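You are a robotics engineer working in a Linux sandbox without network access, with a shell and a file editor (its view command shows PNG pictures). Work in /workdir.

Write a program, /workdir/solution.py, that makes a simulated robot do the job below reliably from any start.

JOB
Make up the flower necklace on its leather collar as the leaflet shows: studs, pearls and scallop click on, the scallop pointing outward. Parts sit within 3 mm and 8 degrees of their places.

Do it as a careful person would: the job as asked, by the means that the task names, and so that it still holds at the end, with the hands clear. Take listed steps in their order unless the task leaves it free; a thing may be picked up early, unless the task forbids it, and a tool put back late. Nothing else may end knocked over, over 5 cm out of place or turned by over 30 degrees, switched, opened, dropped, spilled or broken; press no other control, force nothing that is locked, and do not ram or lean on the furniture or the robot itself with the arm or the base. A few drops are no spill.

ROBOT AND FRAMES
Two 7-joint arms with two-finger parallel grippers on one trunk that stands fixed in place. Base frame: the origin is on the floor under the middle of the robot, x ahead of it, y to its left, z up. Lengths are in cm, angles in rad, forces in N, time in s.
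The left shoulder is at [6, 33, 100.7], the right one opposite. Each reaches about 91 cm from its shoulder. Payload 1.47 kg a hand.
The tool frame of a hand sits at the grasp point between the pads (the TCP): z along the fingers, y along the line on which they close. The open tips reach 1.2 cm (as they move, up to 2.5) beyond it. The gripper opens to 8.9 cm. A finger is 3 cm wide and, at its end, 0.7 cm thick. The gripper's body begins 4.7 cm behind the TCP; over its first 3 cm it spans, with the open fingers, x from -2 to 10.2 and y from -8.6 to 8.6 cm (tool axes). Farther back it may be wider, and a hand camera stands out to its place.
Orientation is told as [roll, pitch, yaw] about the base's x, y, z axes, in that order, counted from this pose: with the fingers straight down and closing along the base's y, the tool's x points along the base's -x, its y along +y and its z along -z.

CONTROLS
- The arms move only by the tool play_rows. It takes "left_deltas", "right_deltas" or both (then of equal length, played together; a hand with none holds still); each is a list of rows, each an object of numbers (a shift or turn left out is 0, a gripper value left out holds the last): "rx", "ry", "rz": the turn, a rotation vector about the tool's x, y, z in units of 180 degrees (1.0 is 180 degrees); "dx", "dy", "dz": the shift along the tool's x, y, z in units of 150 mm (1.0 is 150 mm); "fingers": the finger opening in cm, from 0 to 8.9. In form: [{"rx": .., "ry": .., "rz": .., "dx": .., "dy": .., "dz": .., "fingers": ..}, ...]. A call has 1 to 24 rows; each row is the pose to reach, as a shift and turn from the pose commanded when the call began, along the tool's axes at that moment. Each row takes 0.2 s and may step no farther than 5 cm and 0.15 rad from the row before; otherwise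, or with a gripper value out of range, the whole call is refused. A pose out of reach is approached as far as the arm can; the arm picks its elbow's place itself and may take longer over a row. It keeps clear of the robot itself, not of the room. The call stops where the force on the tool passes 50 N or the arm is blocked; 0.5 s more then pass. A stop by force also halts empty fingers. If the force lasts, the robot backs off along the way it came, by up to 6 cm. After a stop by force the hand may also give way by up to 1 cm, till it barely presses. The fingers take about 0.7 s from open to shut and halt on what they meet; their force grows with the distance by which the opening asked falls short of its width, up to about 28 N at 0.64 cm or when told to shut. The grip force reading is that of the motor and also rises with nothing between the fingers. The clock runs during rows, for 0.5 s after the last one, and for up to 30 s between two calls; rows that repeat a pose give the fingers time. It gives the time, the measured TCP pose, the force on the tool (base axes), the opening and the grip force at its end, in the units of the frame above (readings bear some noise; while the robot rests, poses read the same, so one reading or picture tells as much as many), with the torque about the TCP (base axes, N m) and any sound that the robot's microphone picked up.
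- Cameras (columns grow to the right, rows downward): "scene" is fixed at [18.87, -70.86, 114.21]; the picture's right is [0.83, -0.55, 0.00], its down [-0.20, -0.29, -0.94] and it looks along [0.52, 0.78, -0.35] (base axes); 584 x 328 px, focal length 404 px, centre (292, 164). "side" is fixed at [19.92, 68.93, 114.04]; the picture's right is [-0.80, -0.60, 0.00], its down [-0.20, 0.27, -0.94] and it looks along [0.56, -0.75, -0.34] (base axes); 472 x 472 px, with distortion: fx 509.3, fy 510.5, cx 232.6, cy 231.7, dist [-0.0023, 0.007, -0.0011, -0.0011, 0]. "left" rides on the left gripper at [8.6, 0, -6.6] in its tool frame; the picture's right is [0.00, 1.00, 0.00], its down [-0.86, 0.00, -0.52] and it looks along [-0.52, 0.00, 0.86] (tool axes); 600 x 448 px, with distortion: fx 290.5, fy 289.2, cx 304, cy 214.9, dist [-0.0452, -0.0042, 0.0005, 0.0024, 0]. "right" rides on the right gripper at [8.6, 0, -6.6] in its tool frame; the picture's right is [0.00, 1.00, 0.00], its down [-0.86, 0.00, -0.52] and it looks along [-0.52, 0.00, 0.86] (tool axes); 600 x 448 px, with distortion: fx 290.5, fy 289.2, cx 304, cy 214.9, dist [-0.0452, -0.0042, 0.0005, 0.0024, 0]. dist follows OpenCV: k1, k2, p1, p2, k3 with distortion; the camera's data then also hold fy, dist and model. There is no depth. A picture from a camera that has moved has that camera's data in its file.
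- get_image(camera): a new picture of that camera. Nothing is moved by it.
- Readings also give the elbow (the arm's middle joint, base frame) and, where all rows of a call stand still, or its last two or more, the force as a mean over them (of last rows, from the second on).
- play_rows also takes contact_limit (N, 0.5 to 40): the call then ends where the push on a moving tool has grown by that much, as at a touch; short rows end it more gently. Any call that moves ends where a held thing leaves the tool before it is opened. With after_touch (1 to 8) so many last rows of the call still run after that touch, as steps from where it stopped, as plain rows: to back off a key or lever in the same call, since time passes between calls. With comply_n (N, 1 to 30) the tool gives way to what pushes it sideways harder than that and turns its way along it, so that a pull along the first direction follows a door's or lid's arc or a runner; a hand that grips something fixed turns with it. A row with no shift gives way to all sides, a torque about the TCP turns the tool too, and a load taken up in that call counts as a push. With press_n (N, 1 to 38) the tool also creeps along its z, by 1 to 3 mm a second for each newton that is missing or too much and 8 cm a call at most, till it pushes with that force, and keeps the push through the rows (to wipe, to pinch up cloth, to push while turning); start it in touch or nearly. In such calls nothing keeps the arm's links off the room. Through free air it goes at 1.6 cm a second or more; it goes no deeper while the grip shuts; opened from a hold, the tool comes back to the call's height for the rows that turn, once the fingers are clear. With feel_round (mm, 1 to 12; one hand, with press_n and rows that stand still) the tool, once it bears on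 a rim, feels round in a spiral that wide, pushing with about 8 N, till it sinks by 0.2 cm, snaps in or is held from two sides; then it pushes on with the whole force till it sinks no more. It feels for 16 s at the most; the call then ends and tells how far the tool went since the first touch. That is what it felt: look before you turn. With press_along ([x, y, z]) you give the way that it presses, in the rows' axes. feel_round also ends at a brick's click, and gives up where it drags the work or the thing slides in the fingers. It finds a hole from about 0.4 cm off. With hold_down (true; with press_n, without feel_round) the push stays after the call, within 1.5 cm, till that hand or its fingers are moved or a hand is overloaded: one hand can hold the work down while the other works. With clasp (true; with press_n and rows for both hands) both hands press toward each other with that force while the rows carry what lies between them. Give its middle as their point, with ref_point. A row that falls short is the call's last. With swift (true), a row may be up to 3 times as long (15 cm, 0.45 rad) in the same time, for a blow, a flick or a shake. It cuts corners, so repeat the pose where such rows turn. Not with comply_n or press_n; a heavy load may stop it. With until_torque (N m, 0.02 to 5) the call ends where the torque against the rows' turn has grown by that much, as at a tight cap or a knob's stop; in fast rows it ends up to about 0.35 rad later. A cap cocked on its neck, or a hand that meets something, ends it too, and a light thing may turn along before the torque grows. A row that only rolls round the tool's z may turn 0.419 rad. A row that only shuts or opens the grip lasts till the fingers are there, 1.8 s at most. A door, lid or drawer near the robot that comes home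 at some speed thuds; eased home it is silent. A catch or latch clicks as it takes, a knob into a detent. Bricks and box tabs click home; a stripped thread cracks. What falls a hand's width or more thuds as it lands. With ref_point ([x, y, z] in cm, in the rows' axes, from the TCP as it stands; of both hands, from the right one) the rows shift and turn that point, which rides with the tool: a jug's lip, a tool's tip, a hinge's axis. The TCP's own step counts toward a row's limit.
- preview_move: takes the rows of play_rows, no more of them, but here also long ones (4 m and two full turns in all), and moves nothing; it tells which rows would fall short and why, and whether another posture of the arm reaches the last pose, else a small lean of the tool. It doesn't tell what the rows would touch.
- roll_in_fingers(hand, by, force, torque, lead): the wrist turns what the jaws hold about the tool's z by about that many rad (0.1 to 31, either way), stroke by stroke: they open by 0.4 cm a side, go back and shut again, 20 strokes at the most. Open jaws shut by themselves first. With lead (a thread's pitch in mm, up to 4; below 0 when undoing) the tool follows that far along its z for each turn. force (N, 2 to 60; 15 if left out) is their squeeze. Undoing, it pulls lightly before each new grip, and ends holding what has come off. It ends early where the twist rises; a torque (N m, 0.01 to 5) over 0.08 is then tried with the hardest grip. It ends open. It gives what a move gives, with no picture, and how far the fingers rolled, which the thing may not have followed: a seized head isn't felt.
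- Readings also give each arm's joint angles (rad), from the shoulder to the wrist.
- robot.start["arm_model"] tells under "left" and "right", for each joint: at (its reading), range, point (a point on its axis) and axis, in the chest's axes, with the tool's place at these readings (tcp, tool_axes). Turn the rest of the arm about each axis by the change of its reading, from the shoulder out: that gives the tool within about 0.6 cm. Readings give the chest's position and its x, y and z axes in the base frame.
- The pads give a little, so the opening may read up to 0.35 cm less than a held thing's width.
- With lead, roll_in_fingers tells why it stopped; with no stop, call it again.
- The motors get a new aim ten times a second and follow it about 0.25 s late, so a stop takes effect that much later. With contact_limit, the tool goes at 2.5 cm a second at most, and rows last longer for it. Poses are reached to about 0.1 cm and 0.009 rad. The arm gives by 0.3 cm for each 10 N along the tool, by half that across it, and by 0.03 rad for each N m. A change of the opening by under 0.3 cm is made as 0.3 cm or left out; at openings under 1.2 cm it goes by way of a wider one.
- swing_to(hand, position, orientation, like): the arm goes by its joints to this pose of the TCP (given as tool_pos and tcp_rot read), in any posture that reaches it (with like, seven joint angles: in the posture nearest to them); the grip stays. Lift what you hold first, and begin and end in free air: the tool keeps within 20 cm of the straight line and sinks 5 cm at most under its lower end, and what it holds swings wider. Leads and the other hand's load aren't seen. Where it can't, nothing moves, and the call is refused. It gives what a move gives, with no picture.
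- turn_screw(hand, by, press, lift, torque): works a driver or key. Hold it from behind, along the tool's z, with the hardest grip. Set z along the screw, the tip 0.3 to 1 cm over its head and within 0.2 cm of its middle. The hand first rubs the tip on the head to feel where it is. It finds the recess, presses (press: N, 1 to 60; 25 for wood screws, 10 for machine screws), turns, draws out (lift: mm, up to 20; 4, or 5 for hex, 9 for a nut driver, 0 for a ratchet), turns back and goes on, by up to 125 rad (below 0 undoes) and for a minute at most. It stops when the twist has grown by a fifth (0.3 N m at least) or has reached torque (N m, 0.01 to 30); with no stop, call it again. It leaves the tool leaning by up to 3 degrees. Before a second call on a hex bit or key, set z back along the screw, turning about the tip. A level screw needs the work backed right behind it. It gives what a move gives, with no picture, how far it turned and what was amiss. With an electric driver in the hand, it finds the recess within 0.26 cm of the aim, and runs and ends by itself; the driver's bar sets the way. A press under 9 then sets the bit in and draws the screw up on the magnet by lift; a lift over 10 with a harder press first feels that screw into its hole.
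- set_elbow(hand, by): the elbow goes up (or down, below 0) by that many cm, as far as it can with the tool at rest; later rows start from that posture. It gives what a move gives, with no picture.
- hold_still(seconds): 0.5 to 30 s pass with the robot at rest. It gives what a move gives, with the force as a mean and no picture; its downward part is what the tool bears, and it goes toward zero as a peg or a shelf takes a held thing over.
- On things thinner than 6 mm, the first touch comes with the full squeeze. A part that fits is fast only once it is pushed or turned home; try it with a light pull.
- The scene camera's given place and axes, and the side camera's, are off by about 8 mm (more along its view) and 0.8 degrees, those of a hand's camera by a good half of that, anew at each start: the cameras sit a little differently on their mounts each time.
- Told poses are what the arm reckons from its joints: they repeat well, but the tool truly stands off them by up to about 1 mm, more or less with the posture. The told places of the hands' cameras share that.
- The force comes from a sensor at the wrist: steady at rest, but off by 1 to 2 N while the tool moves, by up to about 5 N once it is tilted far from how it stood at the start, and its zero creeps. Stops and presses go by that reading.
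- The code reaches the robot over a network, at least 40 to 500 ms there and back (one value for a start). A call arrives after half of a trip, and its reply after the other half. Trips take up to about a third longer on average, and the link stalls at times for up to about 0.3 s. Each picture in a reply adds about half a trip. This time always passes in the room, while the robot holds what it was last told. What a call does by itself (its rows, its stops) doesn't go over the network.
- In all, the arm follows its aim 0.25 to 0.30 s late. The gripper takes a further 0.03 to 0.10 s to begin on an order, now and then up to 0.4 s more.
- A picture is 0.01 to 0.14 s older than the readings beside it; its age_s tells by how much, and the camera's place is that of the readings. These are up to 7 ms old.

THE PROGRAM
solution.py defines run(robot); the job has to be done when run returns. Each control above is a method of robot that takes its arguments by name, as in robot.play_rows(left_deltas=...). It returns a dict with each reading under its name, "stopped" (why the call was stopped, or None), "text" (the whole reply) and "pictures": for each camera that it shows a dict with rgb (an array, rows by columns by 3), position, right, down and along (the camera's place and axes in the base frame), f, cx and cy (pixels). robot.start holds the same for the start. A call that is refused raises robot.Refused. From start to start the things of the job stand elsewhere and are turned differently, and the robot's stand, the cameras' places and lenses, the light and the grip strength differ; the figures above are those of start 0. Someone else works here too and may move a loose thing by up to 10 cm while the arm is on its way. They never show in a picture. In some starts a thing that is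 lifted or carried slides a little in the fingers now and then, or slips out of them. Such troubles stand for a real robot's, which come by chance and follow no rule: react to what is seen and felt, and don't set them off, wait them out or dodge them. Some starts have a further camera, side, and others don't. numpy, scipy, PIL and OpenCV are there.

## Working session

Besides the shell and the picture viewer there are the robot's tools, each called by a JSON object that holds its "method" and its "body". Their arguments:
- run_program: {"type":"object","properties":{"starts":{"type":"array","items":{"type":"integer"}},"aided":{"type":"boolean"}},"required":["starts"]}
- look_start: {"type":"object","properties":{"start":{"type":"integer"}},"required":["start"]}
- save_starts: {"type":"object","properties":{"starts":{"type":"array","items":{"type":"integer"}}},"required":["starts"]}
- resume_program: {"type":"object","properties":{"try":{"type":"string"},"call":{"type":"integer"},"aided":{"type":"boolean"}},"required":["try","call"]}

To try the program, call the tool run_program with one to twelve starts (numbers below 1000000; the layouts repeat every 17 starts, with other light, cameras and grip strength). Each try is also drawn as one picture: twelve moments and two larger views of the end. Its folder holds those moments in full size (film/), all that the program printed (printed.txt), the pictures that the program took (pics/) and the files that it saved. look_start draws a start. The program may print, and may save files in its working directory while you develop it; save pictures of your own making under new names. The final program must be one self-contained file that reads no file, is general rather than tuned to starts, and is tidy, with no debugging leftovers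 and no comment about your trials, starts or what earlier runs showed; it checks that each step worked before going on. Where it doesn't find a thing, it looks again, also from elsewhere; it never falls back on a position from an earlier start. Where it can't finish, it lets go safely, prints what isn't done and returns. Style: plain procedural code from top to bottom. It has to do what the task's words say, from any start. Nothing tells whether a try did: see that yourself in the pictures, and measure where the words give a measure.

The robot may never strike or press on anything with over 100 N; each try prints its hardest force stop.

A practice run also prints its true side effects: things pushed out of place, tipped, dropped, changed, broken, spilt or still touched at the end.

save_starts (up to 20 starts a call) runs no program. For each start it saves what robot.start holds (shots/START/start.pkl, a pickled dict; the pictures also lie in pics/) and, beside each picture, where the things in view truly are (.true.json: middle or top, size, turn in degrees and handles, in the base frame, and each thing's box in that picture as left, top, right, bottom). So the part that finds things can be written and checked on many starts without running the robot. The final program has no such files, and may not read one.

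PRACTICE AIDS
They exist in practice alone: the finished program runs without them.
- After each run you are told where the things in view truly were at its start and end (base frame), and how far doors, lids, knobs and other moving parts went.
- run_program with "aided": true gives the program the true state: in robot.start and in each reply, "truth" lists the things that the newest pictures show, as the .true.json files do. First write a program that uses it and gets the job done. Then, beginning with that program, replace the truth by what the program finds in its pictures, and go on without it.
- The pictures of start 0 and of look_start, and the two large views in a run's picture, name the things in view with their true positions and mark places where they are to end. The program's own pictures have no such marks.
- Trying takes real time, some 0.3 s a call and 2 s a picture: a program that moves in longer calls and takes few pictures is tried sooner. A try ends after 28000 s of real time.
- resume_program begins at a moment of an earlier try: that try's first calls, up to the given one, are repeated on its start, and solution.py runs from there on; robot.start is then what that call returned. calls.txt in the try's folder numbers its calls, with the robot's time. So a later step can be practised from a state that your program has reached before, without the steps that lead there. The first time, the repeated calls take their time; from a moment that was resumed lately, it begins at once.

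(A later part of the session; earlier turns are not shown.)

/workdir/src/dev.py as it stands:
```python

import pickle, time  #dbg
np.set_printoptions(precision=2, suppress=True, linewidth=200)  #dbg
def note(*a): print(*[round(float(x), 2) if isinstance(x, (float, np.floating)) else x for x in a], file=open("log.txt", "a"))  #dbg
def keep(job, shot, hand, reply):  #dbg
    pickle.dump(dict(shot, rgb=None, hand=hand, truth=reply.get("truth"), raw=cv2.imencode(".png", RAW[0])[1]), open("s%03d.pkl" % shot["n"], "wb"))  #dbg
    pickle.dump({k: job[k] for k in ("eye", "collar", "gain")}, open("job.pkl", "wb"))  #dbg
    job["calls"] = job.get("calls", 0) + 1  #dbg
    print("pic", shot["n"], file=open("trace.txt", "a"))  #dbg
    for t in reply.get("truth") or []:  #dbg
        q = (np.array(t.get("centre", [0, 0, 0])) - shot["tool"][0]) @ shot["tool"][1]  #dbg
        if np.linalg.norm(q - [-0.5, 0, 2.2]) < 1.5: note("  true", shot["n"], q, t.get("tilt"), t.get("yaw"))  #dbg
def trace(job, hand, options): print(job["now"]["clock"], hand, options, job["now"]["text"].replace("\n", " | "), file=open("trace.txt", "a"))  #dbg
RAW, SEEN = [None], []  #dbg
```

{"method": "run_program", "body": {"starts": [11,12,13,14,15,16], "aided": true}}

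```text
start 11: the program ran to its end; ended at 746 s after 416 calls; force stops 0; side effects: none; picture: runs/012_start11/film.png
truly, at the start (base frame, cm): resin flower middle [69.7, 26.4, 75.2], turned -79.0 degrees; resin flower middle [79.2, -28.6, 75.2], turned -81.0 degrees; resin flower middle [64.1, 18.7, 75.2], turned -45.0 degrees; resin flower middle [75.4, 34.0, 75.2], turned -28.0 degrees; resin flower middle [63.7, -39.4, 75.2], turned -30.0 degrees; turquoise stud middle [61.6, 31.3, 75.5], turned -79.0 degrees; turquoise stud middle [70.9, 20.1, 75.5], turned -79.0 degrees; turquoise stud middle [65.4, -26.8, 75.5], turned -98.0 degrees; turquoise stud middle [71.5, -34.0, 75.5], turned -98.0 degrees; turquoise stud middle [78.4, -34.9, 75.5], turned -98.0 degrees; pearl middle [62.9, 25.0, 75.4], turned -79.0 degrees; pearl middle [68.5, 32.6, 75.4], turned -79.0 degrees; pearl middle [77.8, 21.4, 75.4], turned -79.0 degrees; pearl middle [64.5, -33.1, 75.4], turned -98.0 degrees; pearl middle [72.3, -27.7, 75.4], turned -98.0 degrees; pearl middle [77.5, -41.3, 75.4], turned -98.0 degrees
truly, at the end (base frame, cm): resin flower middle [67.4, -2.9, 76.0], turned -91.0 degrees; resin flower middle [69.2, -7.9, 76.0], turned -91.0 degrees; resin flower middle [69.3, 2.0, 76.0], turned -31.0 degrees; resin flower middle [73.7, 4.6, 76.0], turned -91.0 degrees; resin flower middle [73.5, -10.6, 76.0], turned 30.0 degrees; turquoise stud middle [69.3, 2.0, 77.2], turned -101.0 degrees; turquoise stud middle [73.6, 4.6, 77.2], turned -89.0 degrees; turquoise stud middle [69.1, -7.9, 77.2], turned -86.0 degrees; turquoise stud middle [73.4, -10.6, 77.2], turned -84.0 degrees; turquoise stud middle [67.4, -2.9, 77.2], turned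 -76.0 degrees; pearl middle [65.0, 0.7, 76.3], turned -124.0 degrees; pearl middle [69.9, 5.5, 76.3], turned -15.0 degrees; pearl middle [76.9, 3.8, 76.3], turned -132.0 degrees; pearl middle [64.9, -6.5, 76.3], turned -46.0 degrees; pearl middle [76.7, -9.9, 76.3], turned -51.0 degrees; pearl middle [69.7, -11.5, 76.3], turned -151.0 degrees
done 17

start 12: the program ran to its end; ended at 724 s after 435 calls; force stops 0; side effects: none; picture: runs/012_start12/film.png
truly, at the start (base frame, cm): resin flower middle [67.0, 25.6, 75.2], turned -99.0 degrees; resin flower middle [76.7, -29.1, 75.2], turned -76.0 degrees; resin flower middle [59.1, 20.4, 75.2], turned -65.0 degrees; resin flower middle [74.9, 30.9, 75.2], turned -48.0 degrees; resin flower middle [62.0, -41.1, 75.2], turned -25.0 degrees; turquoise stud middle [61.0, 33.0, 75.5], turned -99.0 degrees; turquoise stud middle [66.0, 19.3, 75.5], turned -99.0 degrees; turquoise stud middle [62.7, -28.3, 75.5], turned -93.0 degrees; turquoise stud middle [69.4, -35.1, 75.5], turned -93.0 degrees; turquoise stud middle [76.4, -35.5, 75.5], turned -93.0 degrees; pearl middle [60.1, 26.7, 75.4], turned -99.0 degrees; pearl middle [68.0, 31.9, 75.4], turned -99.0 degrees; pearl middle [72.9, 18.2, 75.4], turned -99.0 degrees; pearl middle [62.4, -34.7, 75.4], turned -93.0 degrees; pearl middle [69.7, -28.7, 75.4], turned -93.0 degrees; pearl middle [76.0, -41.9, 75.4], turned -93.0 degrees
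truly, at the end (base frame, cm): resin flower middle [67.5, -3.1, 76.0], turned -89.0 degrees; resin flower middle [69.4, -8.1, 76.0], turned -29.0 degrees; resin flower middle [69.2, 1.8, 76.0], turned -90.0 degrees; resin flower middle [73.5, 4.6, 76.0], turned -148.0 degrees; resin flower middle [73.8, -10.7, 76.0], turned 91.0 degrees; turquoise stud middle [69.1, 1.8, 77.2], turned -127.0 degrees; turquoise stud middle [73.4, 4.6, 77.2], turned -105.0 degrees; turquoise stud middle [67.4, -3.1, 77.2], turned -78.0 degrees; turquoise stud middle [69.3, -8.0, 77.2], turned -72.0 degrees; turquoise stud middle [73.7, -10.6, 77.2], turned -78.0 degrees; pearl middle [64.9, 0.4, 76.3], turned -143.0 degrees; pearl middle [69.7, 5.4, 76.3], turned -42.0 degrees; pearl middle [76.7, 3.9, 76.3], turned 174.0 degrees; pearl middle [65.1, -6.8, 76.3], turned -42.0 degrees; pearl middle [70.0, -11.6, 76.3], turned -160.0 degrees; pearl middle [77.0, -9.8, 76.3], turned -26.0 degrees
done 17

start 13: the program ran to its end; ended at 1081 s after 608 calls; force stops 0; side effects: none; picture: runs/012_start13/film.png
truly, at the start (base frame, cm): resin flower middle [71.0, 27.5, 75.2], turned -98.0 degrees; resin flower middle [73.1, -26.8, 75.2], turned -73.0 degrees; resin flower middle [63.2, 22.1, 75.2], turned -64.0 degrees; resin flower middle [78.8, 32.9, 75.2], turned -47.0 degrees; resin flower middle [59.1, -39.5, 75.2], turned -22.0 degrees; turquoise stud middle [64.9, 34.7, 75.5], turned -98.0 degrees; turquoise stud middle [70.2, 21.1, 75.5], turned -98.0 degrees; turquoise stud middle [59.1, -26.7, 75.5], turned -90.0 degrees; turquoise stud middle [66.1, -33.1, 75.5], turned -90.0 degrees; turquoise stud middle [73.1, -33.2, 75.5], turned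 -90.0 degrees; pearl middle [64.1, 28.4, 75.4], turned -98.0 degrees; pearl middle [71.9, 33.8, 75.4], turned -98.0 degrees; pearl middle [77.1, 20.2, 75.4], turned -98.0 degrees; pearl middle [59.1, -33.1, 75.4], turned -90.0 degrees; pearl middle [66.1, -26.7, 75.4], turned -90.0 degrees; pearl middle [73.1, -39.6, 75.4], turned -90.0 degrees
truly, at the end (base frame, cm): resin flower middle [67.4, -2.8, 76.0], turned -152.0 degrees; resin flower middle [73.1, -26.8, 75.2], turned -73.0 degrees; resin flower middle [69.4, 2.1, 76.0], turned -93.0 degrees; resin flower middle [73.9, 4.6, 76.0], turned -153.0 degrees; resin flower middle [59.1, -39.5, 75.2], turned -22.0 degrees; turquoise stud middle [64.9, 34.7, 75.5], turned -98.0 degrees; turquoise stud middle [70.2, 21.1, 75.5], turned -98.0 degrees; turquoise stud middle [61.0, -10.2, 75.9], turned -67.0 degrees; turquoise stud middle [62.0, 7.1, 75.9], turned -75.0 degrees; turquoise stud middle [62.0, -12.9, 75.9], turned -75.0 degrees; pearl middle [70.2, 5.6, 76.3], turned -43.0 degrees; pearl middle [77.1, 3.6, 76.3], turned -159.0 degrees; pearl middle [65.1, 1.0, 76.3], turned -169.0 degrees; pearl middle [59.1, -33.1, 75.4], turned -90.0 degrees; pearl middle [66.1, -26.7, 75.4], turned -90.0 degrees; pearl middle [73.1, -39.6, 75.4], turned -90.0 degrees
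done 6

start 14: the program ran to its end; ended at 710 s after 423 calls; force stops 0; side effects: none; picture: runs/012_start14/film.png
truly, at the start (base frame, cm): resin flower middle [67.5, 26.7, 75.2], turned -100.0 degrees; resin flower middle [76.7, -32.8, 75.2], turned -97.0 degrees; resin flower middle [59.4, 21.7, 75.2], turned -66.0 degrees; resin flower middle [75.5, 31.8, 75.2], turned -49.0 degrees; resin flower middle [58.7, -38.7, 75.2], turned -46.0 degrees; turquoise stud middle [61.7, 34.3, 75.5], turned -100.0 degrees; turquoise stud middle [66.3, 20.4, 75.5], turned -100.0 degrees; turquoise stud middle [64.0, -27.1, 75.5], turned -114.0 degrees; turquoise stud middle [67.7, -35.8, 75.5], turned -114.0 degrees; turquoise stud middle [74.1, -38.7, 75.5], turned -114.0 degrees; pearl middle [60.6, 28.0, 75.4], turned -100.0 degrees; pearl middle [68.6, 33.0, 75.4], turned -100.0 degrees; pearl middle [73.2, 19.2, 75.4], turned -100.0 degrees; pearl middle [61.3, -32.9, 75.4], turned -114.0 degrees; pearl middle [70.4, -30.0, 75.4], turned -114.0 degrees; pearl middle [71.5, -44.5, 75.4], turned -114.0 degrees
truly, at the end (base frame, cm): resin flower middle [67.5, -3.1, 76.0], turned -150.0 degrees; resin flower middle [69.2, -7.9, 76.0], turned -91.0 degrees; resin flower middle [69.3, 1.8, 76.0], turned -91.0 degrees; resin flower middle [73.7, 4.5, 76.0], turned -150.0 degrees; resin flower middle [73.6, -10.7, 76.0], turned 90.0 degrees; turquoise stud middle [69.3, 1.9, 77.2], turned -131.0 degrees; turquoise stud middle [73.7, 4.5, 77.2], turned -98.0 degrees; turquoise stud middle [67.5, -3.0, 77.2], turned -99.0 degrees; turquoise stud middle [69.3, -8.0, 77.2], turned -92.0 degrees; turquoise stud middle [73.6, -10.7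, 77.2], turned -93.0 degrees; pearl middle [70.0, 5.5, 76.3], turned -34.0 degrees; pearl middle [77.0, 3.8, 76.3], turned -161.0 degrees; pearl middle [65.1, 0.6, 76.3], turned -131.0 degrees; pearl middle [65.0, -6.6, 76.3], turned -61.0 degrees; pearl middle [69.9, -11.5, 76.3], turned -174.0 degrees; pearl middle [76.9, -9.9, 76.3], turned -48.0 degrees
done 17

start 15: the program ran to its end; ended at 801 s after 471 calls; force stops 0; side effects: none; picture: runs/012_start15/film.png
truly, at the start (base frame, cm): resin flower middle [73.5, 29.1, 75.2], turned -65.0 degrees; resin flower middle [75.7, -27.2, 75.2], turned -54.0 degrees; resin flower middle [69.9, 20.3, 75.2], turned -31.0 degrees; resin flower middle [77.2, 37.8, 75.2], turned -14.0 degrees; resin flower middle [66.5, -43.8, 75.2], turned -3.0 degrees; turquoise stud middle [64.5, 31.9, 75.5], turned -65.0 degrees; turquoise stud middle [76.2, 23.3, 75.5], turned -65.0 degrees; turquoise stud middle [62.4, -31.7, 75.5], turned -71.0 degrees; turquoise stud middle [71.1, -35.5, 75.5], turned -71.0 degrees; turquoise stud middle [77.7, -33.3, 75.5], turned -71.0 degrees; pearl middle [67.2, 26.1, 75.4], turned -65.0 degrees; pearl middle [70.8, 34.9, 75.4], turned -65.0 degrees; pearl middle [82.6, 26.2, 75.4], turned -65.0 degrees; pearl middle [64.4, -37.8, 75.4], turned -71.0 degrees; pearl middle [69.0, -29.4, 75.4], turned -71.0 degrees; pearl middle [79.8, -39.3, 75.4], turned -71.0 degrees
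truly, at the end (base frame, cm): resin flower middle [67.2, -3.0, 76.0], turned -90.0 degrees; resin flower middle [69.0, -7.9, 76.0], turned -28.0 degrees; resin flower middle [69.0, 2.0, 76.0], turned -30.0 degrees; resin flower middle [73.3, 4.6, 76.0], turned -90.0 degrees; resin flower middle [73.3, -10.6, 76.0], turned 90.0 degrees; turquoise stud middle [69.0, 2.0, 77.2], turned -97.0 degrees; turquoise stud middle [73.4, 4.6, 77.2], turned -81.0 degrees; turquoise stud middle [69.0, -7.9, 77.2], turned -48.0 degrees; turquoise stud middle [73.3, -10.6, 77.2], turned -56.0 degrees; turquoise stud middle [67.2, -3.0, 77.2], turned -49.0 degrees; pearl middle [64.8, 0.6, 76.3], turned -111.0 degrees; pearl middle [69.7, 5.5, 76.3], turned -6.0 degrees; pearl middle [76.7, 3.8, 76.3], turned -120.0 degrees; pearl middle [69.6, -11.5, 76.3], turned -126.0 degrees; pearl middle [64.8, -6.5, 76.3], turned -19.0 degrees; pearl middle [76.6, -9.8, 76.3], turned -4.0 degrees
done 17

start 16: the program ran to its end; ended at 1060 s after 550 calls; force stops 0; side effects: none; picture: runs/012_start16/film.png
truly, at the start (base frame, cm): resin flower middle [66.5, 27.4, 75.2], turned -105.0 degrees; resin flower middle [72.8, -27.4, 75.2], turned -57.0 degrees; resin flower middle [58.1, 23.0, 75.2], turned -71.0 degrees; resin flower middle [75.0, 31.7, 75.2], turned -54.0 degrees; resin flower middle [62.9, -43.5, 75.2], turned -6.0 degrees; turquoise stud middle [61.4, 35.3, 75.5], turned -105.0 degrees; turquoise stud middle [64.9, 21.2, 75.5], turned -105.0 degrees; turquoise stud middle [59.4, -31.2, 75.5], turned -74.0 degrees; turquoise stud middle [67.9, -35.5, 75.5], turned -74.0 degrees; turquoise stud middle [74.6, -33.5, 75.5], turned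 -74.0 degrees; pearl middle [59.8, 29.2, 75.4], turned -105.0 degrees; pearl middle [68.2, 33.5, 75.4], turned -105.0 degrees; pearl middle [71.7, 19.4, 75.4], turned -105.0 degrees; pearl middle [61.1, -37.4, 75.4], turned -74.0 degrees; pearl middle [66.1, -29.3, 75.4], turned -74.0 degrees; pearl middle [76.3, -39.7, 75.4], turned -74.0 degrees
truly, at the end (base frame, cm): resin flower middle [67.5, -3.0, 76.0], turned -150.0 degrees; resin flower middle [69.2, -7.9, 76.0], turned -30.0 degrees; resin flower middle [69.3, 1.9, 76.0], turned -91.0 degrees; resin flower middle [73.7, 4.6, 76.0], turned -151.0 degrees; resin flower middle [73.6, -10.7, 76.0], turned 90.0 degrees; turquoise stud middle [69.3, 1.9, 77.2], turned -133.0 degrees; turquoise stud middle [73.6, 4.6, 77.2], turned -112.0 degrees; turquoise stud middle [67.4, -3.0, 77.3], turned -44.0 degrees; turquoise stud middle [69.2, -7.9, 77.2], turned -52.0 degrees; turquoise stud middle [73.5, -10.7, 77.2], turned -49.0 degrees; pearl middle [70.0, 5.5, 76.3], turned -38.0 degrees; pearl middle [77.0, 3.8, 76.3], turned -136.0 degrees; pearl middle [65.1, 0.6, 76.3], turned -139.0 degrees; pearl middle [76.8, -9.9, 76.3], turned -8.0 degrees; pearl middle [65.0, -6.6, 76.3], turned -22.0 degrees; pearl middle [69.8, -11.5, 76.3], turned -128.0 degrees
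done 15
```

```bash
cd /workdir; ls; wc -l src/*; cat build.sh; ls runs | tail -8
```

```text
build.sh
pics
runs
shots
solution.py
src
start0
w
  194 src/10_base.py
  237 src/20_collar.py
  144 src/30_parts.py
  104 src/40_plan.py
  211 src/50_hands.py
   89 src/60_job.py
   14 src/dev.py
   21 src/t_data.py
 1014 total
cd /workdir/src; cat 10_base.py dev.py [2-9]*.py > ../solution.py; python3 -m pyflakes ../solution.py 2>/dev/null | head
010_start9
011_start0
012_start11
012_start12
012_start13
012_start14
012_start15
012_start16
```

```bash
cd /workdir; cat src/10_base.py src/20_collar.py
```

```text
"""Makes up the flower necklace on its leather collar, in the leaflet's order.

Lengths are in cm, angles in rad. The pose of a thing is [x, y, z, yaw], with z at its underside
(the collar's: at its top). A hand's stance is a heading and a lean: it leans toward its heading
to reach farther, with its camera on that side, so that the camera looks steeply between the pads.
"""
import cv2
import numpy as np
from scipy.ndimage import gaussian_filter1d
from scipy.optimize import least_squares
from scipy.spatial import cKDTree
from scipy.spatial.transform import Rotation

UP = np.array([0.0, 0.0, 1.0])
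SIDE = {"left": 1.0, "right": -1.0}

# The collar in its own frame (x toward the neck opening): two rows of stitches, and the posts.
_OUT, _IN = np.linspace(-1, 1, 112), np.linspace(-1.797, 1.797, 70)
OUTER_ROW = np.c_[np.polyval([-0.513, 3.932, -14.342, 24.778, -8.713], _OUT ** 2),
                  _OUT * np.polyval([0.09, -1.475, 8.046, -20.937, 21.845], _OUT ** 2)]
INNER_ROW = np.c_[4.335 - 6.223 * np.cos(_IN), 6.223 * np.sin(_IN)]
STITCHES = np.c_[np.r_[OUTER_ROW, INNER_ROW], np.zeros(182)]
TALL_POSTS = [(1.87, 7.66), (-2.49, 4.955), (-4.3, 0.0), (-2.49, -4.955), (1.87, -7.66)]
PEARL_POSTS = [(5.19, 6.88), (-1.87, 8.54), (-6.745, 3.6), (-6.745, -3.6), (-1.87, -8.54), (5.19, -6.88)]
SCALLOP_POST = (-8.12, 0.0)
TALL, SHORT = 1.45, 0.55
# What stands up from the board, as (x, y, radius, top): collar, neck ring, neck disc, locating pins, posts.
FIXTURES = ([(0.4, 0.0, 9.4, 0.0), (4.335, 0.0, 6.4, 0.0), (4.335, 0.0, 5.85, 0.4)]
            + [(x, y * side, 0.3, 0.3) for x, y in ((-5.95, 7.6), (2.95, 9.5)) for side in (1, -1)]
            + [(x, y, 0.22, TALL) for x, y in TALL_POSTS] + [(x, y, 0.22, SHORT) for x, y in PEARL_POSTS + [SCALLOP_POST]])
TABLE, TRAY, BOARD = -1.6, -0.75, -0.4  # heights of these surfaces from the collar's top
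BOARD_HALF = 13.2
LEATHER = np.array([165.0, 112.0, 70.0])  # the collar's colour in neutral light

RADIUS = {"yellow flower": 1.5, "white flower": 1.7, "red flower": 2.0, "stud": 0.71, "pearl": 0.69, "scallop": 0.7}
HEIGHT = {"yellow flower": 0.9, "white flower": 0.9, "red flower": 0.9, "stud": 1.35, "pearl": 1.3, "scallop": 0.9}
ROUND = ("stud", "pearl")
FLOWERS = ["yellow flower", "white flower", "red flower", "white flower", "yellow flower"]
# The leaflet's steps 2 to 5. Each place is (part, its pose on the collar, height of the post's top).
STEPS = [[(kind, (x, y, 0.0, np.pi / 2), TALL) for kind, (x, y) in zip(FLOWERS, TALL_POSTS)],
         [("stud", (*TALL_POSTS[k], 0.9, 0.0), TALL) for k in (4, 3, 0, 1, 2)],
         [("pearl", (x, y, 0.0, 0.0), SHORT) for x, y in PEARL_POSTS],
         [("scallop", (*SCALLOP_POST, 0.0, np.pi), SHORT)]]
SEARCH = [[(-1, 22), (-3, 38)], [(-2, 2), (-12, 14), (-12, 32), (-5, 48)]]  # spots to look at for parts
TIP_GAP = 0.1  # the finger tips stay this far above a held part's underside
PRESS_POINT = np.array([-0.6, 0.0, 2.47])  # the point of the shut finger tips that presses, in the tool's frame


# ------------------------------------------------------------------ geometry

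def wrap(angle, period=2 * np.pi):
    return (angle + period / 2) % period - period / 2


def toward(heading):
    return np.array([np.cos(heading), np.sin(heading), 0.0])


def turn_z(yaw):
    c, s = np.cos(yaw), np.sin(yaw)
    return np.array([[c, -s, 0.0], [s, c, 0.0], [0.0, 0.0, 1.0]])


def placed(points, pose):
    """Points of a thing's own frame, in the base frame."""
    return np.asarray(points, float) @ turn_z(pose[3]).T + pose[:3]


def on_collar(job, hand, pose):
    """A pose of the collar's frame, in the base frame as this hand sees it."""
    collar = job["collar"][hand]
    return np.r_[placed(pose[:3], collar), collar[3] + pose[3]]


def apart(a, b):
    return np.hypot(a[0] - b[0], a[1] - b[1])


def tool_axes(roll, pitch, yaw):
    return Rotation.from_euler("xyz", [roll, pitch, yaw]).as_matrix() @ np.diag([-1.0, 1.0, -1.0])


def stance(heading, lean):
    return tool_axes(0.0, lean, heading - np.pi)


def heading_of(axes):
    return np.arctan2(axes[0, 1], -axes[1, 1])


def shoulder(hand):
    return np.array([6.0, 33.0 * SIDE[hand], 100.7])


def bearing(hand, point):
    away = point[:2] - shoulder(hand)[:2]
    return np.arctan2(away[1], away[0])


def stretch(hand, position, axes):
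    """The least distance from shoulder to wrist for this tool pose; the straight arm spans 64.9."""
    flange = position - 24.7 * axes[:, 2] - shoulder(hand)
    along = flange @ axes[:, 2]
    return np.hypot(along, np.sqrt(flange @ flange - along ** 2) - 7.6)


def tip_depth(opening):
    """How far the finger tips reach beyond the TCP."""
    return np.interp(opening, [0, 1.4, 2.2, 3.4, 4.6, 6, 8.9], [2.47, 2.53, 2.54, 2.49, 2.37, 2.14, 1.28])


# ------------------------------------------------------------------ motion

def measured(job, hand):
    now = job["now"]
    return np.array(now[hand + "_tool_pos"], float), tool_axes(*now[hand + "_tcp_rot"])


def force(job, hand):
    return np.array(job["now"][hand + "_wrist_force"], float)


def play(job, hand, poses, fingers=None, **options):
    """Plays tool poses as rows. job["aim"] follows the commanded pose, from which rows count."""
    start, axes = job["aim"][hand]
    rows = []
    for position, goal in poses:
        shift = axes.T @ (position - start) / 15.0
        turn = Rotation.from_matrix(axes.T @ goal).as_rotvec() / np.pi
        row = dict(zip(("dx", "dy", "dz", "rx", "ry", "rz"), map(float, np.r_[shift, turn])))
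        rows.append(row if fingers is None else dict(row, fingers=float(fingers)))
    job["now"] = job["robot"].play_rows(**{hand + "_deltas": rows}, **options)
    job["clicks"] += "snap" in job["now"]["text"]
    trace(job, hand, options)  #dbg
    position, axes = measured(job, hand)
    if not job["now"]["stopped"] and np.linalg.norm(position - poses[-1][0]) < 0.2:
        position = (position + poses[-1][0]) / 2
        axes = axes @ Rotation.from_rotvec(Rotation.from_matrix(axes.T @ poses[-1][1]).as_rotvec() / 2).as_matrix()
    job["aim"][hand] = (position, axes)
    return not job["now"]["stopped"]


def move(job, hand, goals, fingers=None, step=3.0, settle=1, **options):
    """Straight moves through the goals, each (position, axes). False if a force stopped them."""
    position, axes = job["aim"][hand]
    poses = []
    for goal, goal_axes in goals:
        turn = Rotation.from_matrix(axes.T @ goal_axes).as_rotvec()
        count = int(max(1, np.ceil(np.linalg.norm(goal - position) / step), np.ceil(np.linalg.norm(turn) / 0.13)))
        for part in np.arange(1, count + 1) / count:
            poses.append((position + (goal - position) * part, axes @ Rotation.from_rotvec(turn * part).as_matrix()))
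        position, axes = goal, goal_axes
    while poses:
        batch, poses = poses[:24 - settle], poses[24 - settle:]
        if np.linalg.norm(batch[0][0] - job["aim"][hand][0]) > 4.9:
            return False
        if not play(job, hand, batch + batch[-1:] * (0 if poses else settle), fingers, **options):
            return False
    return True


def shift(job, hand, by, **options):
    position, axes = job["aim"][hand]
    return move(job, hand, [(position + by, axes)], **options)


def set_fingers(job, hand, opening):
    play(job, hand, [job["aim"][hand]] * 3, opening)


def wrist_twist(job, hand):
    """The hand's heading from the arm's bearing; the wrist's last joint tells which way round."""
    position, axes = job["aim"][hand]
    guess = job["now"][hand + "_joint angles"][6] * SIDE[hand]
    return guess + wrap(heading_of(axes) - bearing(hand, position) - guess)


def travel(job, hand, position, heading, lean, height, **options):
    """Up to the height, across while the wrist turns within its range, and down to the position."""
    start, axes = job["aim"][hand]
    height = max(height, position[2])
    twist, start_lean = wrist_twist(job, hand), np.arcsin(np.clip(axes[2, 0], -1, 1))
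    end_twist = wrap(heading - bearing(hand, position))
    begin, end = np.r_[start[:2], max(height, start[2])], np.r_[position[:2], height]
    goals = [(begin, axes)] if begin[2] > start[2] + 0.1 else []
    count = int(max(1, np.linalg.norm(end - begin) // 9, abs(end_twist - twist) // 0.5))
    for part in np.arange(1, count + 1) / count:
        point = begin + (end - begin) * part
        goals.append((point, stance(bearing(hand, point) + twist + (end_twist - twist) * part,
                                    start_lean + (lean - start_lean) * part)))
    if height > position[2] + 0.01:
        goals.append((position, stance(heading, lean)))
    return move(job, hand, goals, **options)


# ------------------------------------------------------------------ pictures

def as_shot(picture):
    """A picture with its lens, and its camera's place and axes (rows) as they are told."""
    RAW[0] = picture["rgb"]  #dbg
    place = np.array(picture["position"], float)
    axes = np.array([picture["right"], picture["down"], picture["along"]], float)
    axes = Rotation.from_matrix(axes).as_matrix()
    lens = np.array([[picture["f"], 0, picture["cx"]], [0, picture.get("fy", picture["f"]), picture["cy"]], [0, 0, 1.0]])
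    return {"rgb": np.asarray(picture["rgb"], np.float32), "lens": lens, "place": place, "axes": axes,
            "dist": np.array(picture.get("dist", np.zeros(5)), float), "told": (place, axes)}


def remounted(shot, error):
    """The shot with its camera shifted and turned, in the camera's own axes."""
    return dict(shot, place=shot["place"] + error[:3] @ shot["axes"],
                axes=Rotation.from_rotvec(error[3:]).as_matrix().T @ shot["axes"])


def photo(job, hand):
    """A new picture from a hand, with the mount's error taken out and with the tool's pose."""
    reply = job["robot"].get_image(camera=hand)
    shot = as_shot(reply["pictures"][hand])
    job["n"] = shot["n"] = job.get("n", 0) + 1  #dbg
    place, axes = shot["told"]
    position, tool = measured(job, hand)
    job["mount"][hand].append(np.r_[axes @ (position - place), (axes @ tool).ravel()])
    mount = np.median(job["mount"][hand], axis=0)
    shot["tool"] = (place + mount[:3] @ axes, axes.T @ Rotation.from_matrix(mount[3:].reshape(3, 3)).as_matrix())
    shot["opening"] = job["now"][hand + "_grip_width"]
    shot["rgb"] = shot["rgb"] * job["gain"][hand]
    keep(job, shot, hand, reply)  #dbg
    return remounted(shot, job["eye"][hand])


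def project(shot, points):
    """Pixels of base-frame points; those that the lens cannot see land far outside the picture."""
    seen = (points - shot["place"]) @ shot["axes"].T
    depth = np.maximum(seen[..., 2], 1e-3)
    x, y = seen[..., 0] / depth, seen[..., 1] / depth
    r2 = np.minimum(x * x + y * y, 2.5)
    k1, k2, p1, p2, k3 = shot["dist"]
    radial = 1 + r2 * (k1 + r2 * (k2 + r2 * k3))
    x, y = np.clip(x, -3, 3), np.clip(y, -3, 3)
    lens = shot["lens"]
    return np.stack([(x * radial + 2 * p1 * x * y + p2 * (r2 + 2 * x * x)) * lens[0, 0] + lens[0, 2],
                     (y * radial + 2 * p2 * x * y + p1 * (r2 + 2 * y * y)) * lens[1, 1] + lens[1, 2]], axis=-1)


def on_level(shot, pixels, z):
    """Where the rays through the pixels meet the level z."""
    flat = cv2.undistortPoints(np.array(pixels, float).reshape(-1, 1, 2), shot["lens"], shot["dist"]).reshape(-1, 2)
    rays = np.c_[flat, np.ones(len(flat))] @ shot["axes"]
    return shot["place"] + rays * ((z - shot["place"][2]) / np.minimum(rays[:, 2], -1e-3))[:, None]


def sample(image, pixels, outside=0):
    return cv2.remap(image, pixels.astype(np.float32), None, cv2.INTER_LINEAR, borderValue=(outside,) * 4)


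def level_grid(middle, half, pitch):
    steps = np.arange(-half, half + pitch / 2, pitch)
    x, y = np.meshgrid(middle[0] + steps, middle[1] + steps, indexing="ij")
    return np.stack([x, y, np.full_like(x, middle[2])], axis=-1)


# ------------------------------------------------------------------ the collar

def match_crescent(shot, middle, half, levels, yaws):
    """Score and rough pose of the tan crescent on its dark board, around the middle."""
    rgb = cv2.GaussianBlur(shot["rgb"], (0, 0), 1.0)
    tan = (rgb[..., 0] - rgb[..., 2]) / (rgb.sum(axis=2) + 30)
    outline = np.r_[OUTER_ROW * 1.03, (INNER_ROW[::-1] - [4.335, 0]) * 0.96 + [4.335, 0]]
    grids = [level_grid([middle[0], middle[1], z], half + 11, 0.25) for z in levels]
    plans = [sample(tan, project(shot, grid)) for grid in grids]
    best = (-1.0, None)
    for yaw in yaws:
        pattern = np.zeros((89, 89), np.float32)
        corners = (outline @ turn_z(yaw)[:2, :2].T * 4 + 44)[:, ::-1]
        cv2.fillPoly(pattern, [np.int32(corners * 16)], 1, cv2.LINE_8, 4)
        for grid, plan in zip(grids, plans):
            _, score, _, (column, row) = cv2.minMaxLoc(cv2.matchTemplate(plan, pattern, cv2.TM_CCOEFF_NORMED))
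            if score > best[0]:
                best = (score, np.r_[grid[row + 44, column + 44], yaw])
    return best


def bright_dots(shot):
    """Sub-pixel places of small pale dots on tan ground."""
    rgb = shot["rgb"]
    pale = cv2.GaussianBlur(np.log(0.6 * rgb[..., 2] + 0.4 * rgb[..., 1] + 15), (0, 0), 1.0)
    xx, yy, xy = (cv2.Sobel(pale, -1, dx, dy, scale=0.25) for dx, dy in ((2, 0), (0, 2), (1, 1)))
    peak = -(xx + yy) / 2
    roundness = peak - np.hypot((xx - yy) / 2, xy)
    ground = cv2.GaussianBlur(rgb, (0, 0), 2.0)
    found = (peak == cv2.dilate(peak, np.ones((3, 3)))) & (roundness > 0.006) & (peak > 0.015)
    found &= ground[..., 0] > 1.25 * ground[..., 2]
    row, column = np.nonzero(found[3:-3, 3:-3])
    row, column = row + 3, column + 3
    middle = peak[row, column]
    dots = []
    for at, before, after in ((column, peak[row, column - 1], peak[row, column + 1]),
                              (row, peak[row - 1, column], peak[row + 1, column])):
        dots.append(at + (after - before) / (2 * (2 * middle - before - after) + 1e-9))
    return np.array(dots).T


def pair_stitches(shot, collar, dots, reach):
    """The stitches that have a dot within reach (pixels), and those dots."""
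    gap, nearest = cKDTree(dots).query(project(shot, placed(STITCHES, collar)))
    return STITCHES[gap < reach], dots[nearest[gap < reach]]


def lock_stitches(shot, collar):
    """Pairs stitches with dots from a rough pose, first row to row and then one to one."""
    dots = bright_dots(shot)
    if len(dots) < 40:
        return STITCHES[:0], dots[:0]
    rows = np.r_[OUTER_ROW, INNER_ROW]
    normals = np.r_[np.gradient(OUTER_ROW, axis=0), np.gradient(INNER_ROW, axis=0)] @ [[0, -1], [1, 0]]
    normals /= np.linalg.norm(normals, axis=1)[:, None]
    tree, error = cKDTree(rows), np.zeros(6)
    stiffness = np.array([0.1, 0.1, 0.1, 3, 3, 1])

    def in_plan(error, pixels):
        return ((on_level(remounted(shot, error), pixels, collar[2]) - collar[:3]) @ turn_z(collar[3]))[:, :2]

    for reach in (0.45, 0.3, 0.2, 0.12, 0.07):
        points = in_plan(error, dots)
        gap, j = tree.query(points)
        near = (gap < 0.25 + reach) & (abs(((points - rows[j]) * normals[j]).sum(axis=1)) < reach)
        j, pixels = j[near], dots[near]
        if len(j) < 30:
            return STITCHES[:0], dots[:0]
        error = least_squares(lambda e: np.r_[((in_plan(e, pixels) - rows[j]) * normals[j]).sum(axis=1), e * stiffness * reach],
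                              error, loss="soft_l1", f_scale=reach / 4).x
    shot = remounted(shot, error)
    trials = []
    for yaw in np.arange(-0.06, 0.061, 0.004):
        for sideways in np.arange(-0.12, 0.121, 0.04):
            trial = np.r_[placed([0, sideways, 0], collar), collar[3] + yaw]
            trials.append((len(pair_stitches(shot, trial, dots, 1.0)[0]), tuple(trial)))
    collar, error = np.array(max(trials)[1]), np.zeros(6)
    for reach in (1.5, 1.0, 0.8):
        stitches, pixels = pair_stitches(remounted(shot, error), collar, dots, reach)
        if len(stitches) < 20:
            break
        error = least_squares(lambda e: (project(remounted(shot, e), placed(stitches, collar)) - pixels).ravel(), error).x
    return stitches, pixels


def solve_mount(views, collar):
    """The camera's mounting error and the collar's pose that explain all the views' stitches."""
    def misfit(x):
        slack = x[10:].reshape(-1, 6)
        pixels = [(project(remounted(remounted(shot, x[:6]), own), placed(stitches, x[6:10])) - dots).ravel()
                  for (shot, stitches, dots), own in zip(views, slack)]
        return np.concatenate(pixels + [(slack * [15, 15, 15, 500, 500, 500]).ravel(), x[:6] * [0.3, 0.3, 0.3, 20, 20, 20]])

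    x = least_squares(misfit, np.r_[np.zeros(6), collar, np.zeros(6 * len(views))], x_scale="jac").x
    return x[:6], x[6:10], abs(x[10:].reshape(-1, 6)[:, :3]).max(axis=1)


def track_collar(job, hand, shot):
    """Renews the collar's pose, which has some play between its pins, from the stitches in a picture."""
    collar = job["collar"][hand]
    stitches, dots = lock_stitches(shot, collar)
    if len(stitches) < 25:
        note("no stitches", len(stitches))  #dbg
        return False
    pose = least_squares(lambda x: (project(shot, placed(stitches, x)) - dots).ravel(), collar, loss="soft_l1", f_scale=0.3).x
    note("collar", len(stitches), pose)  #dbg
    if np.linalg.norm((pose - collar) * [1, 1, 1, 7]) > 0.5:
        return False
    job["collar"][hand] = pose
    return True


def look_from(job, hand, camera, heading, lean):
    """A picture with the hand's camera at that place, or as near to it as the arm reaches."""
    axes = stance(heading, lean)
    position = camera - axes @ [8.6, 0, -6.6]
    inward = -toward(bearing(hand, position))
    while stretch(hand, position, axes) > 63.5 and apart(position, shoulder(hand)) > 40:
        position = position + 0.5 * inward
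    travel(job, hand, position, heading, lean, job["collar"][hand][2] + 7, fingers=8.9, settle=2)
    return photo(job, hand)


def look_at(job, hand, target, heading, lean, distance):
    return look_from(job, hand, target - distance * stance(heading, lean) @ [-0.52, 0, 0.855], heading, lean)


def find_collar(job):
    """A rough pose of the collar from the fixed cameras, or else from a hand camera."""
    middle, yaws = np.array([68.0, 0.0]), np.arange(-np.pi, np.pi, 0.1)
    for camera in [name for name in ("side", "scene", "left", "right") if name in job["robot"].start["pictures"]]:
        shot = as_shot(job["robot"].get_image(camera=camera)["pictures"][camera])
        score, collar = match_crescent(shot, middle, 22, np.arange(72.0, 80.1, 2.0), yaws)
        note("rough", camera, score, collar)  #dbg
        if score > 0.8:
            return collar
    return None


def calibrate(job, hand):
    """Looks at the collar from several sides to learn the camera's true mount and its colour cast."""
    collar, views, leather = job["collar"][hand], [], []
    ahead = bearing(hand, collar)
    for twist, lean, distance in ((0, 0.3, 21), (0, 0.6, 16.5), (1.3, 0.4, 16), (1.3, 0.1, 16), (0, 0.05, 16),
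                                  (-1.3, 0.1, 16), (-1.3, 0.4, 16), (-0.6, 0.3, 15), (0.6, 0.3, 15), (0, 0.2, 15)):
        shot = look_at(job, hand, placed([-3.0, 0, 0], collar), ahead + twist, lean, distance)
        spread = 0.2 if leather else np.pi
        score, rough = match_crescent(shot, collar, 3 if leather else 8, collar[2] + np.arange(-5, 5.1, 0.5),
                                      collar[3] + np.arange(-spread, spread, 0.05))
        if score < 0.6:
            continue
        if not leather:
            collar = job["collar"][hand] = rough
        leather.append(np.median(sample(shot["rgb"], project(shot, level_grid(placed([-5.8, 0, 0], rough), 2.0, 0.2))), axis=(0, 1)))
        stitches, dots = lock_stitches(shot, rough)
        note("view", hand, shot["n"], score, rough, len(stitches))  #dbg
        if len(stitches) >= 70:
            views.append((shot, stitches, dots))
        if len(views) >= 7:
            break
    while len(views) >= 4:
        error, collar, slack = solve_mount(views, collar)
        note("mount", hand, error, collar, slack, np.median(leather, axis=0))  #dbg
        if slack.max() < 0.08:
            job["eye"][hand], job["collar"][hand] = error, collar
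            job["gain"][hand] = np.float32(LEATHER / np.median(leather, axis=0))
            return True
        del views[slack.argmax()]
    return False
```

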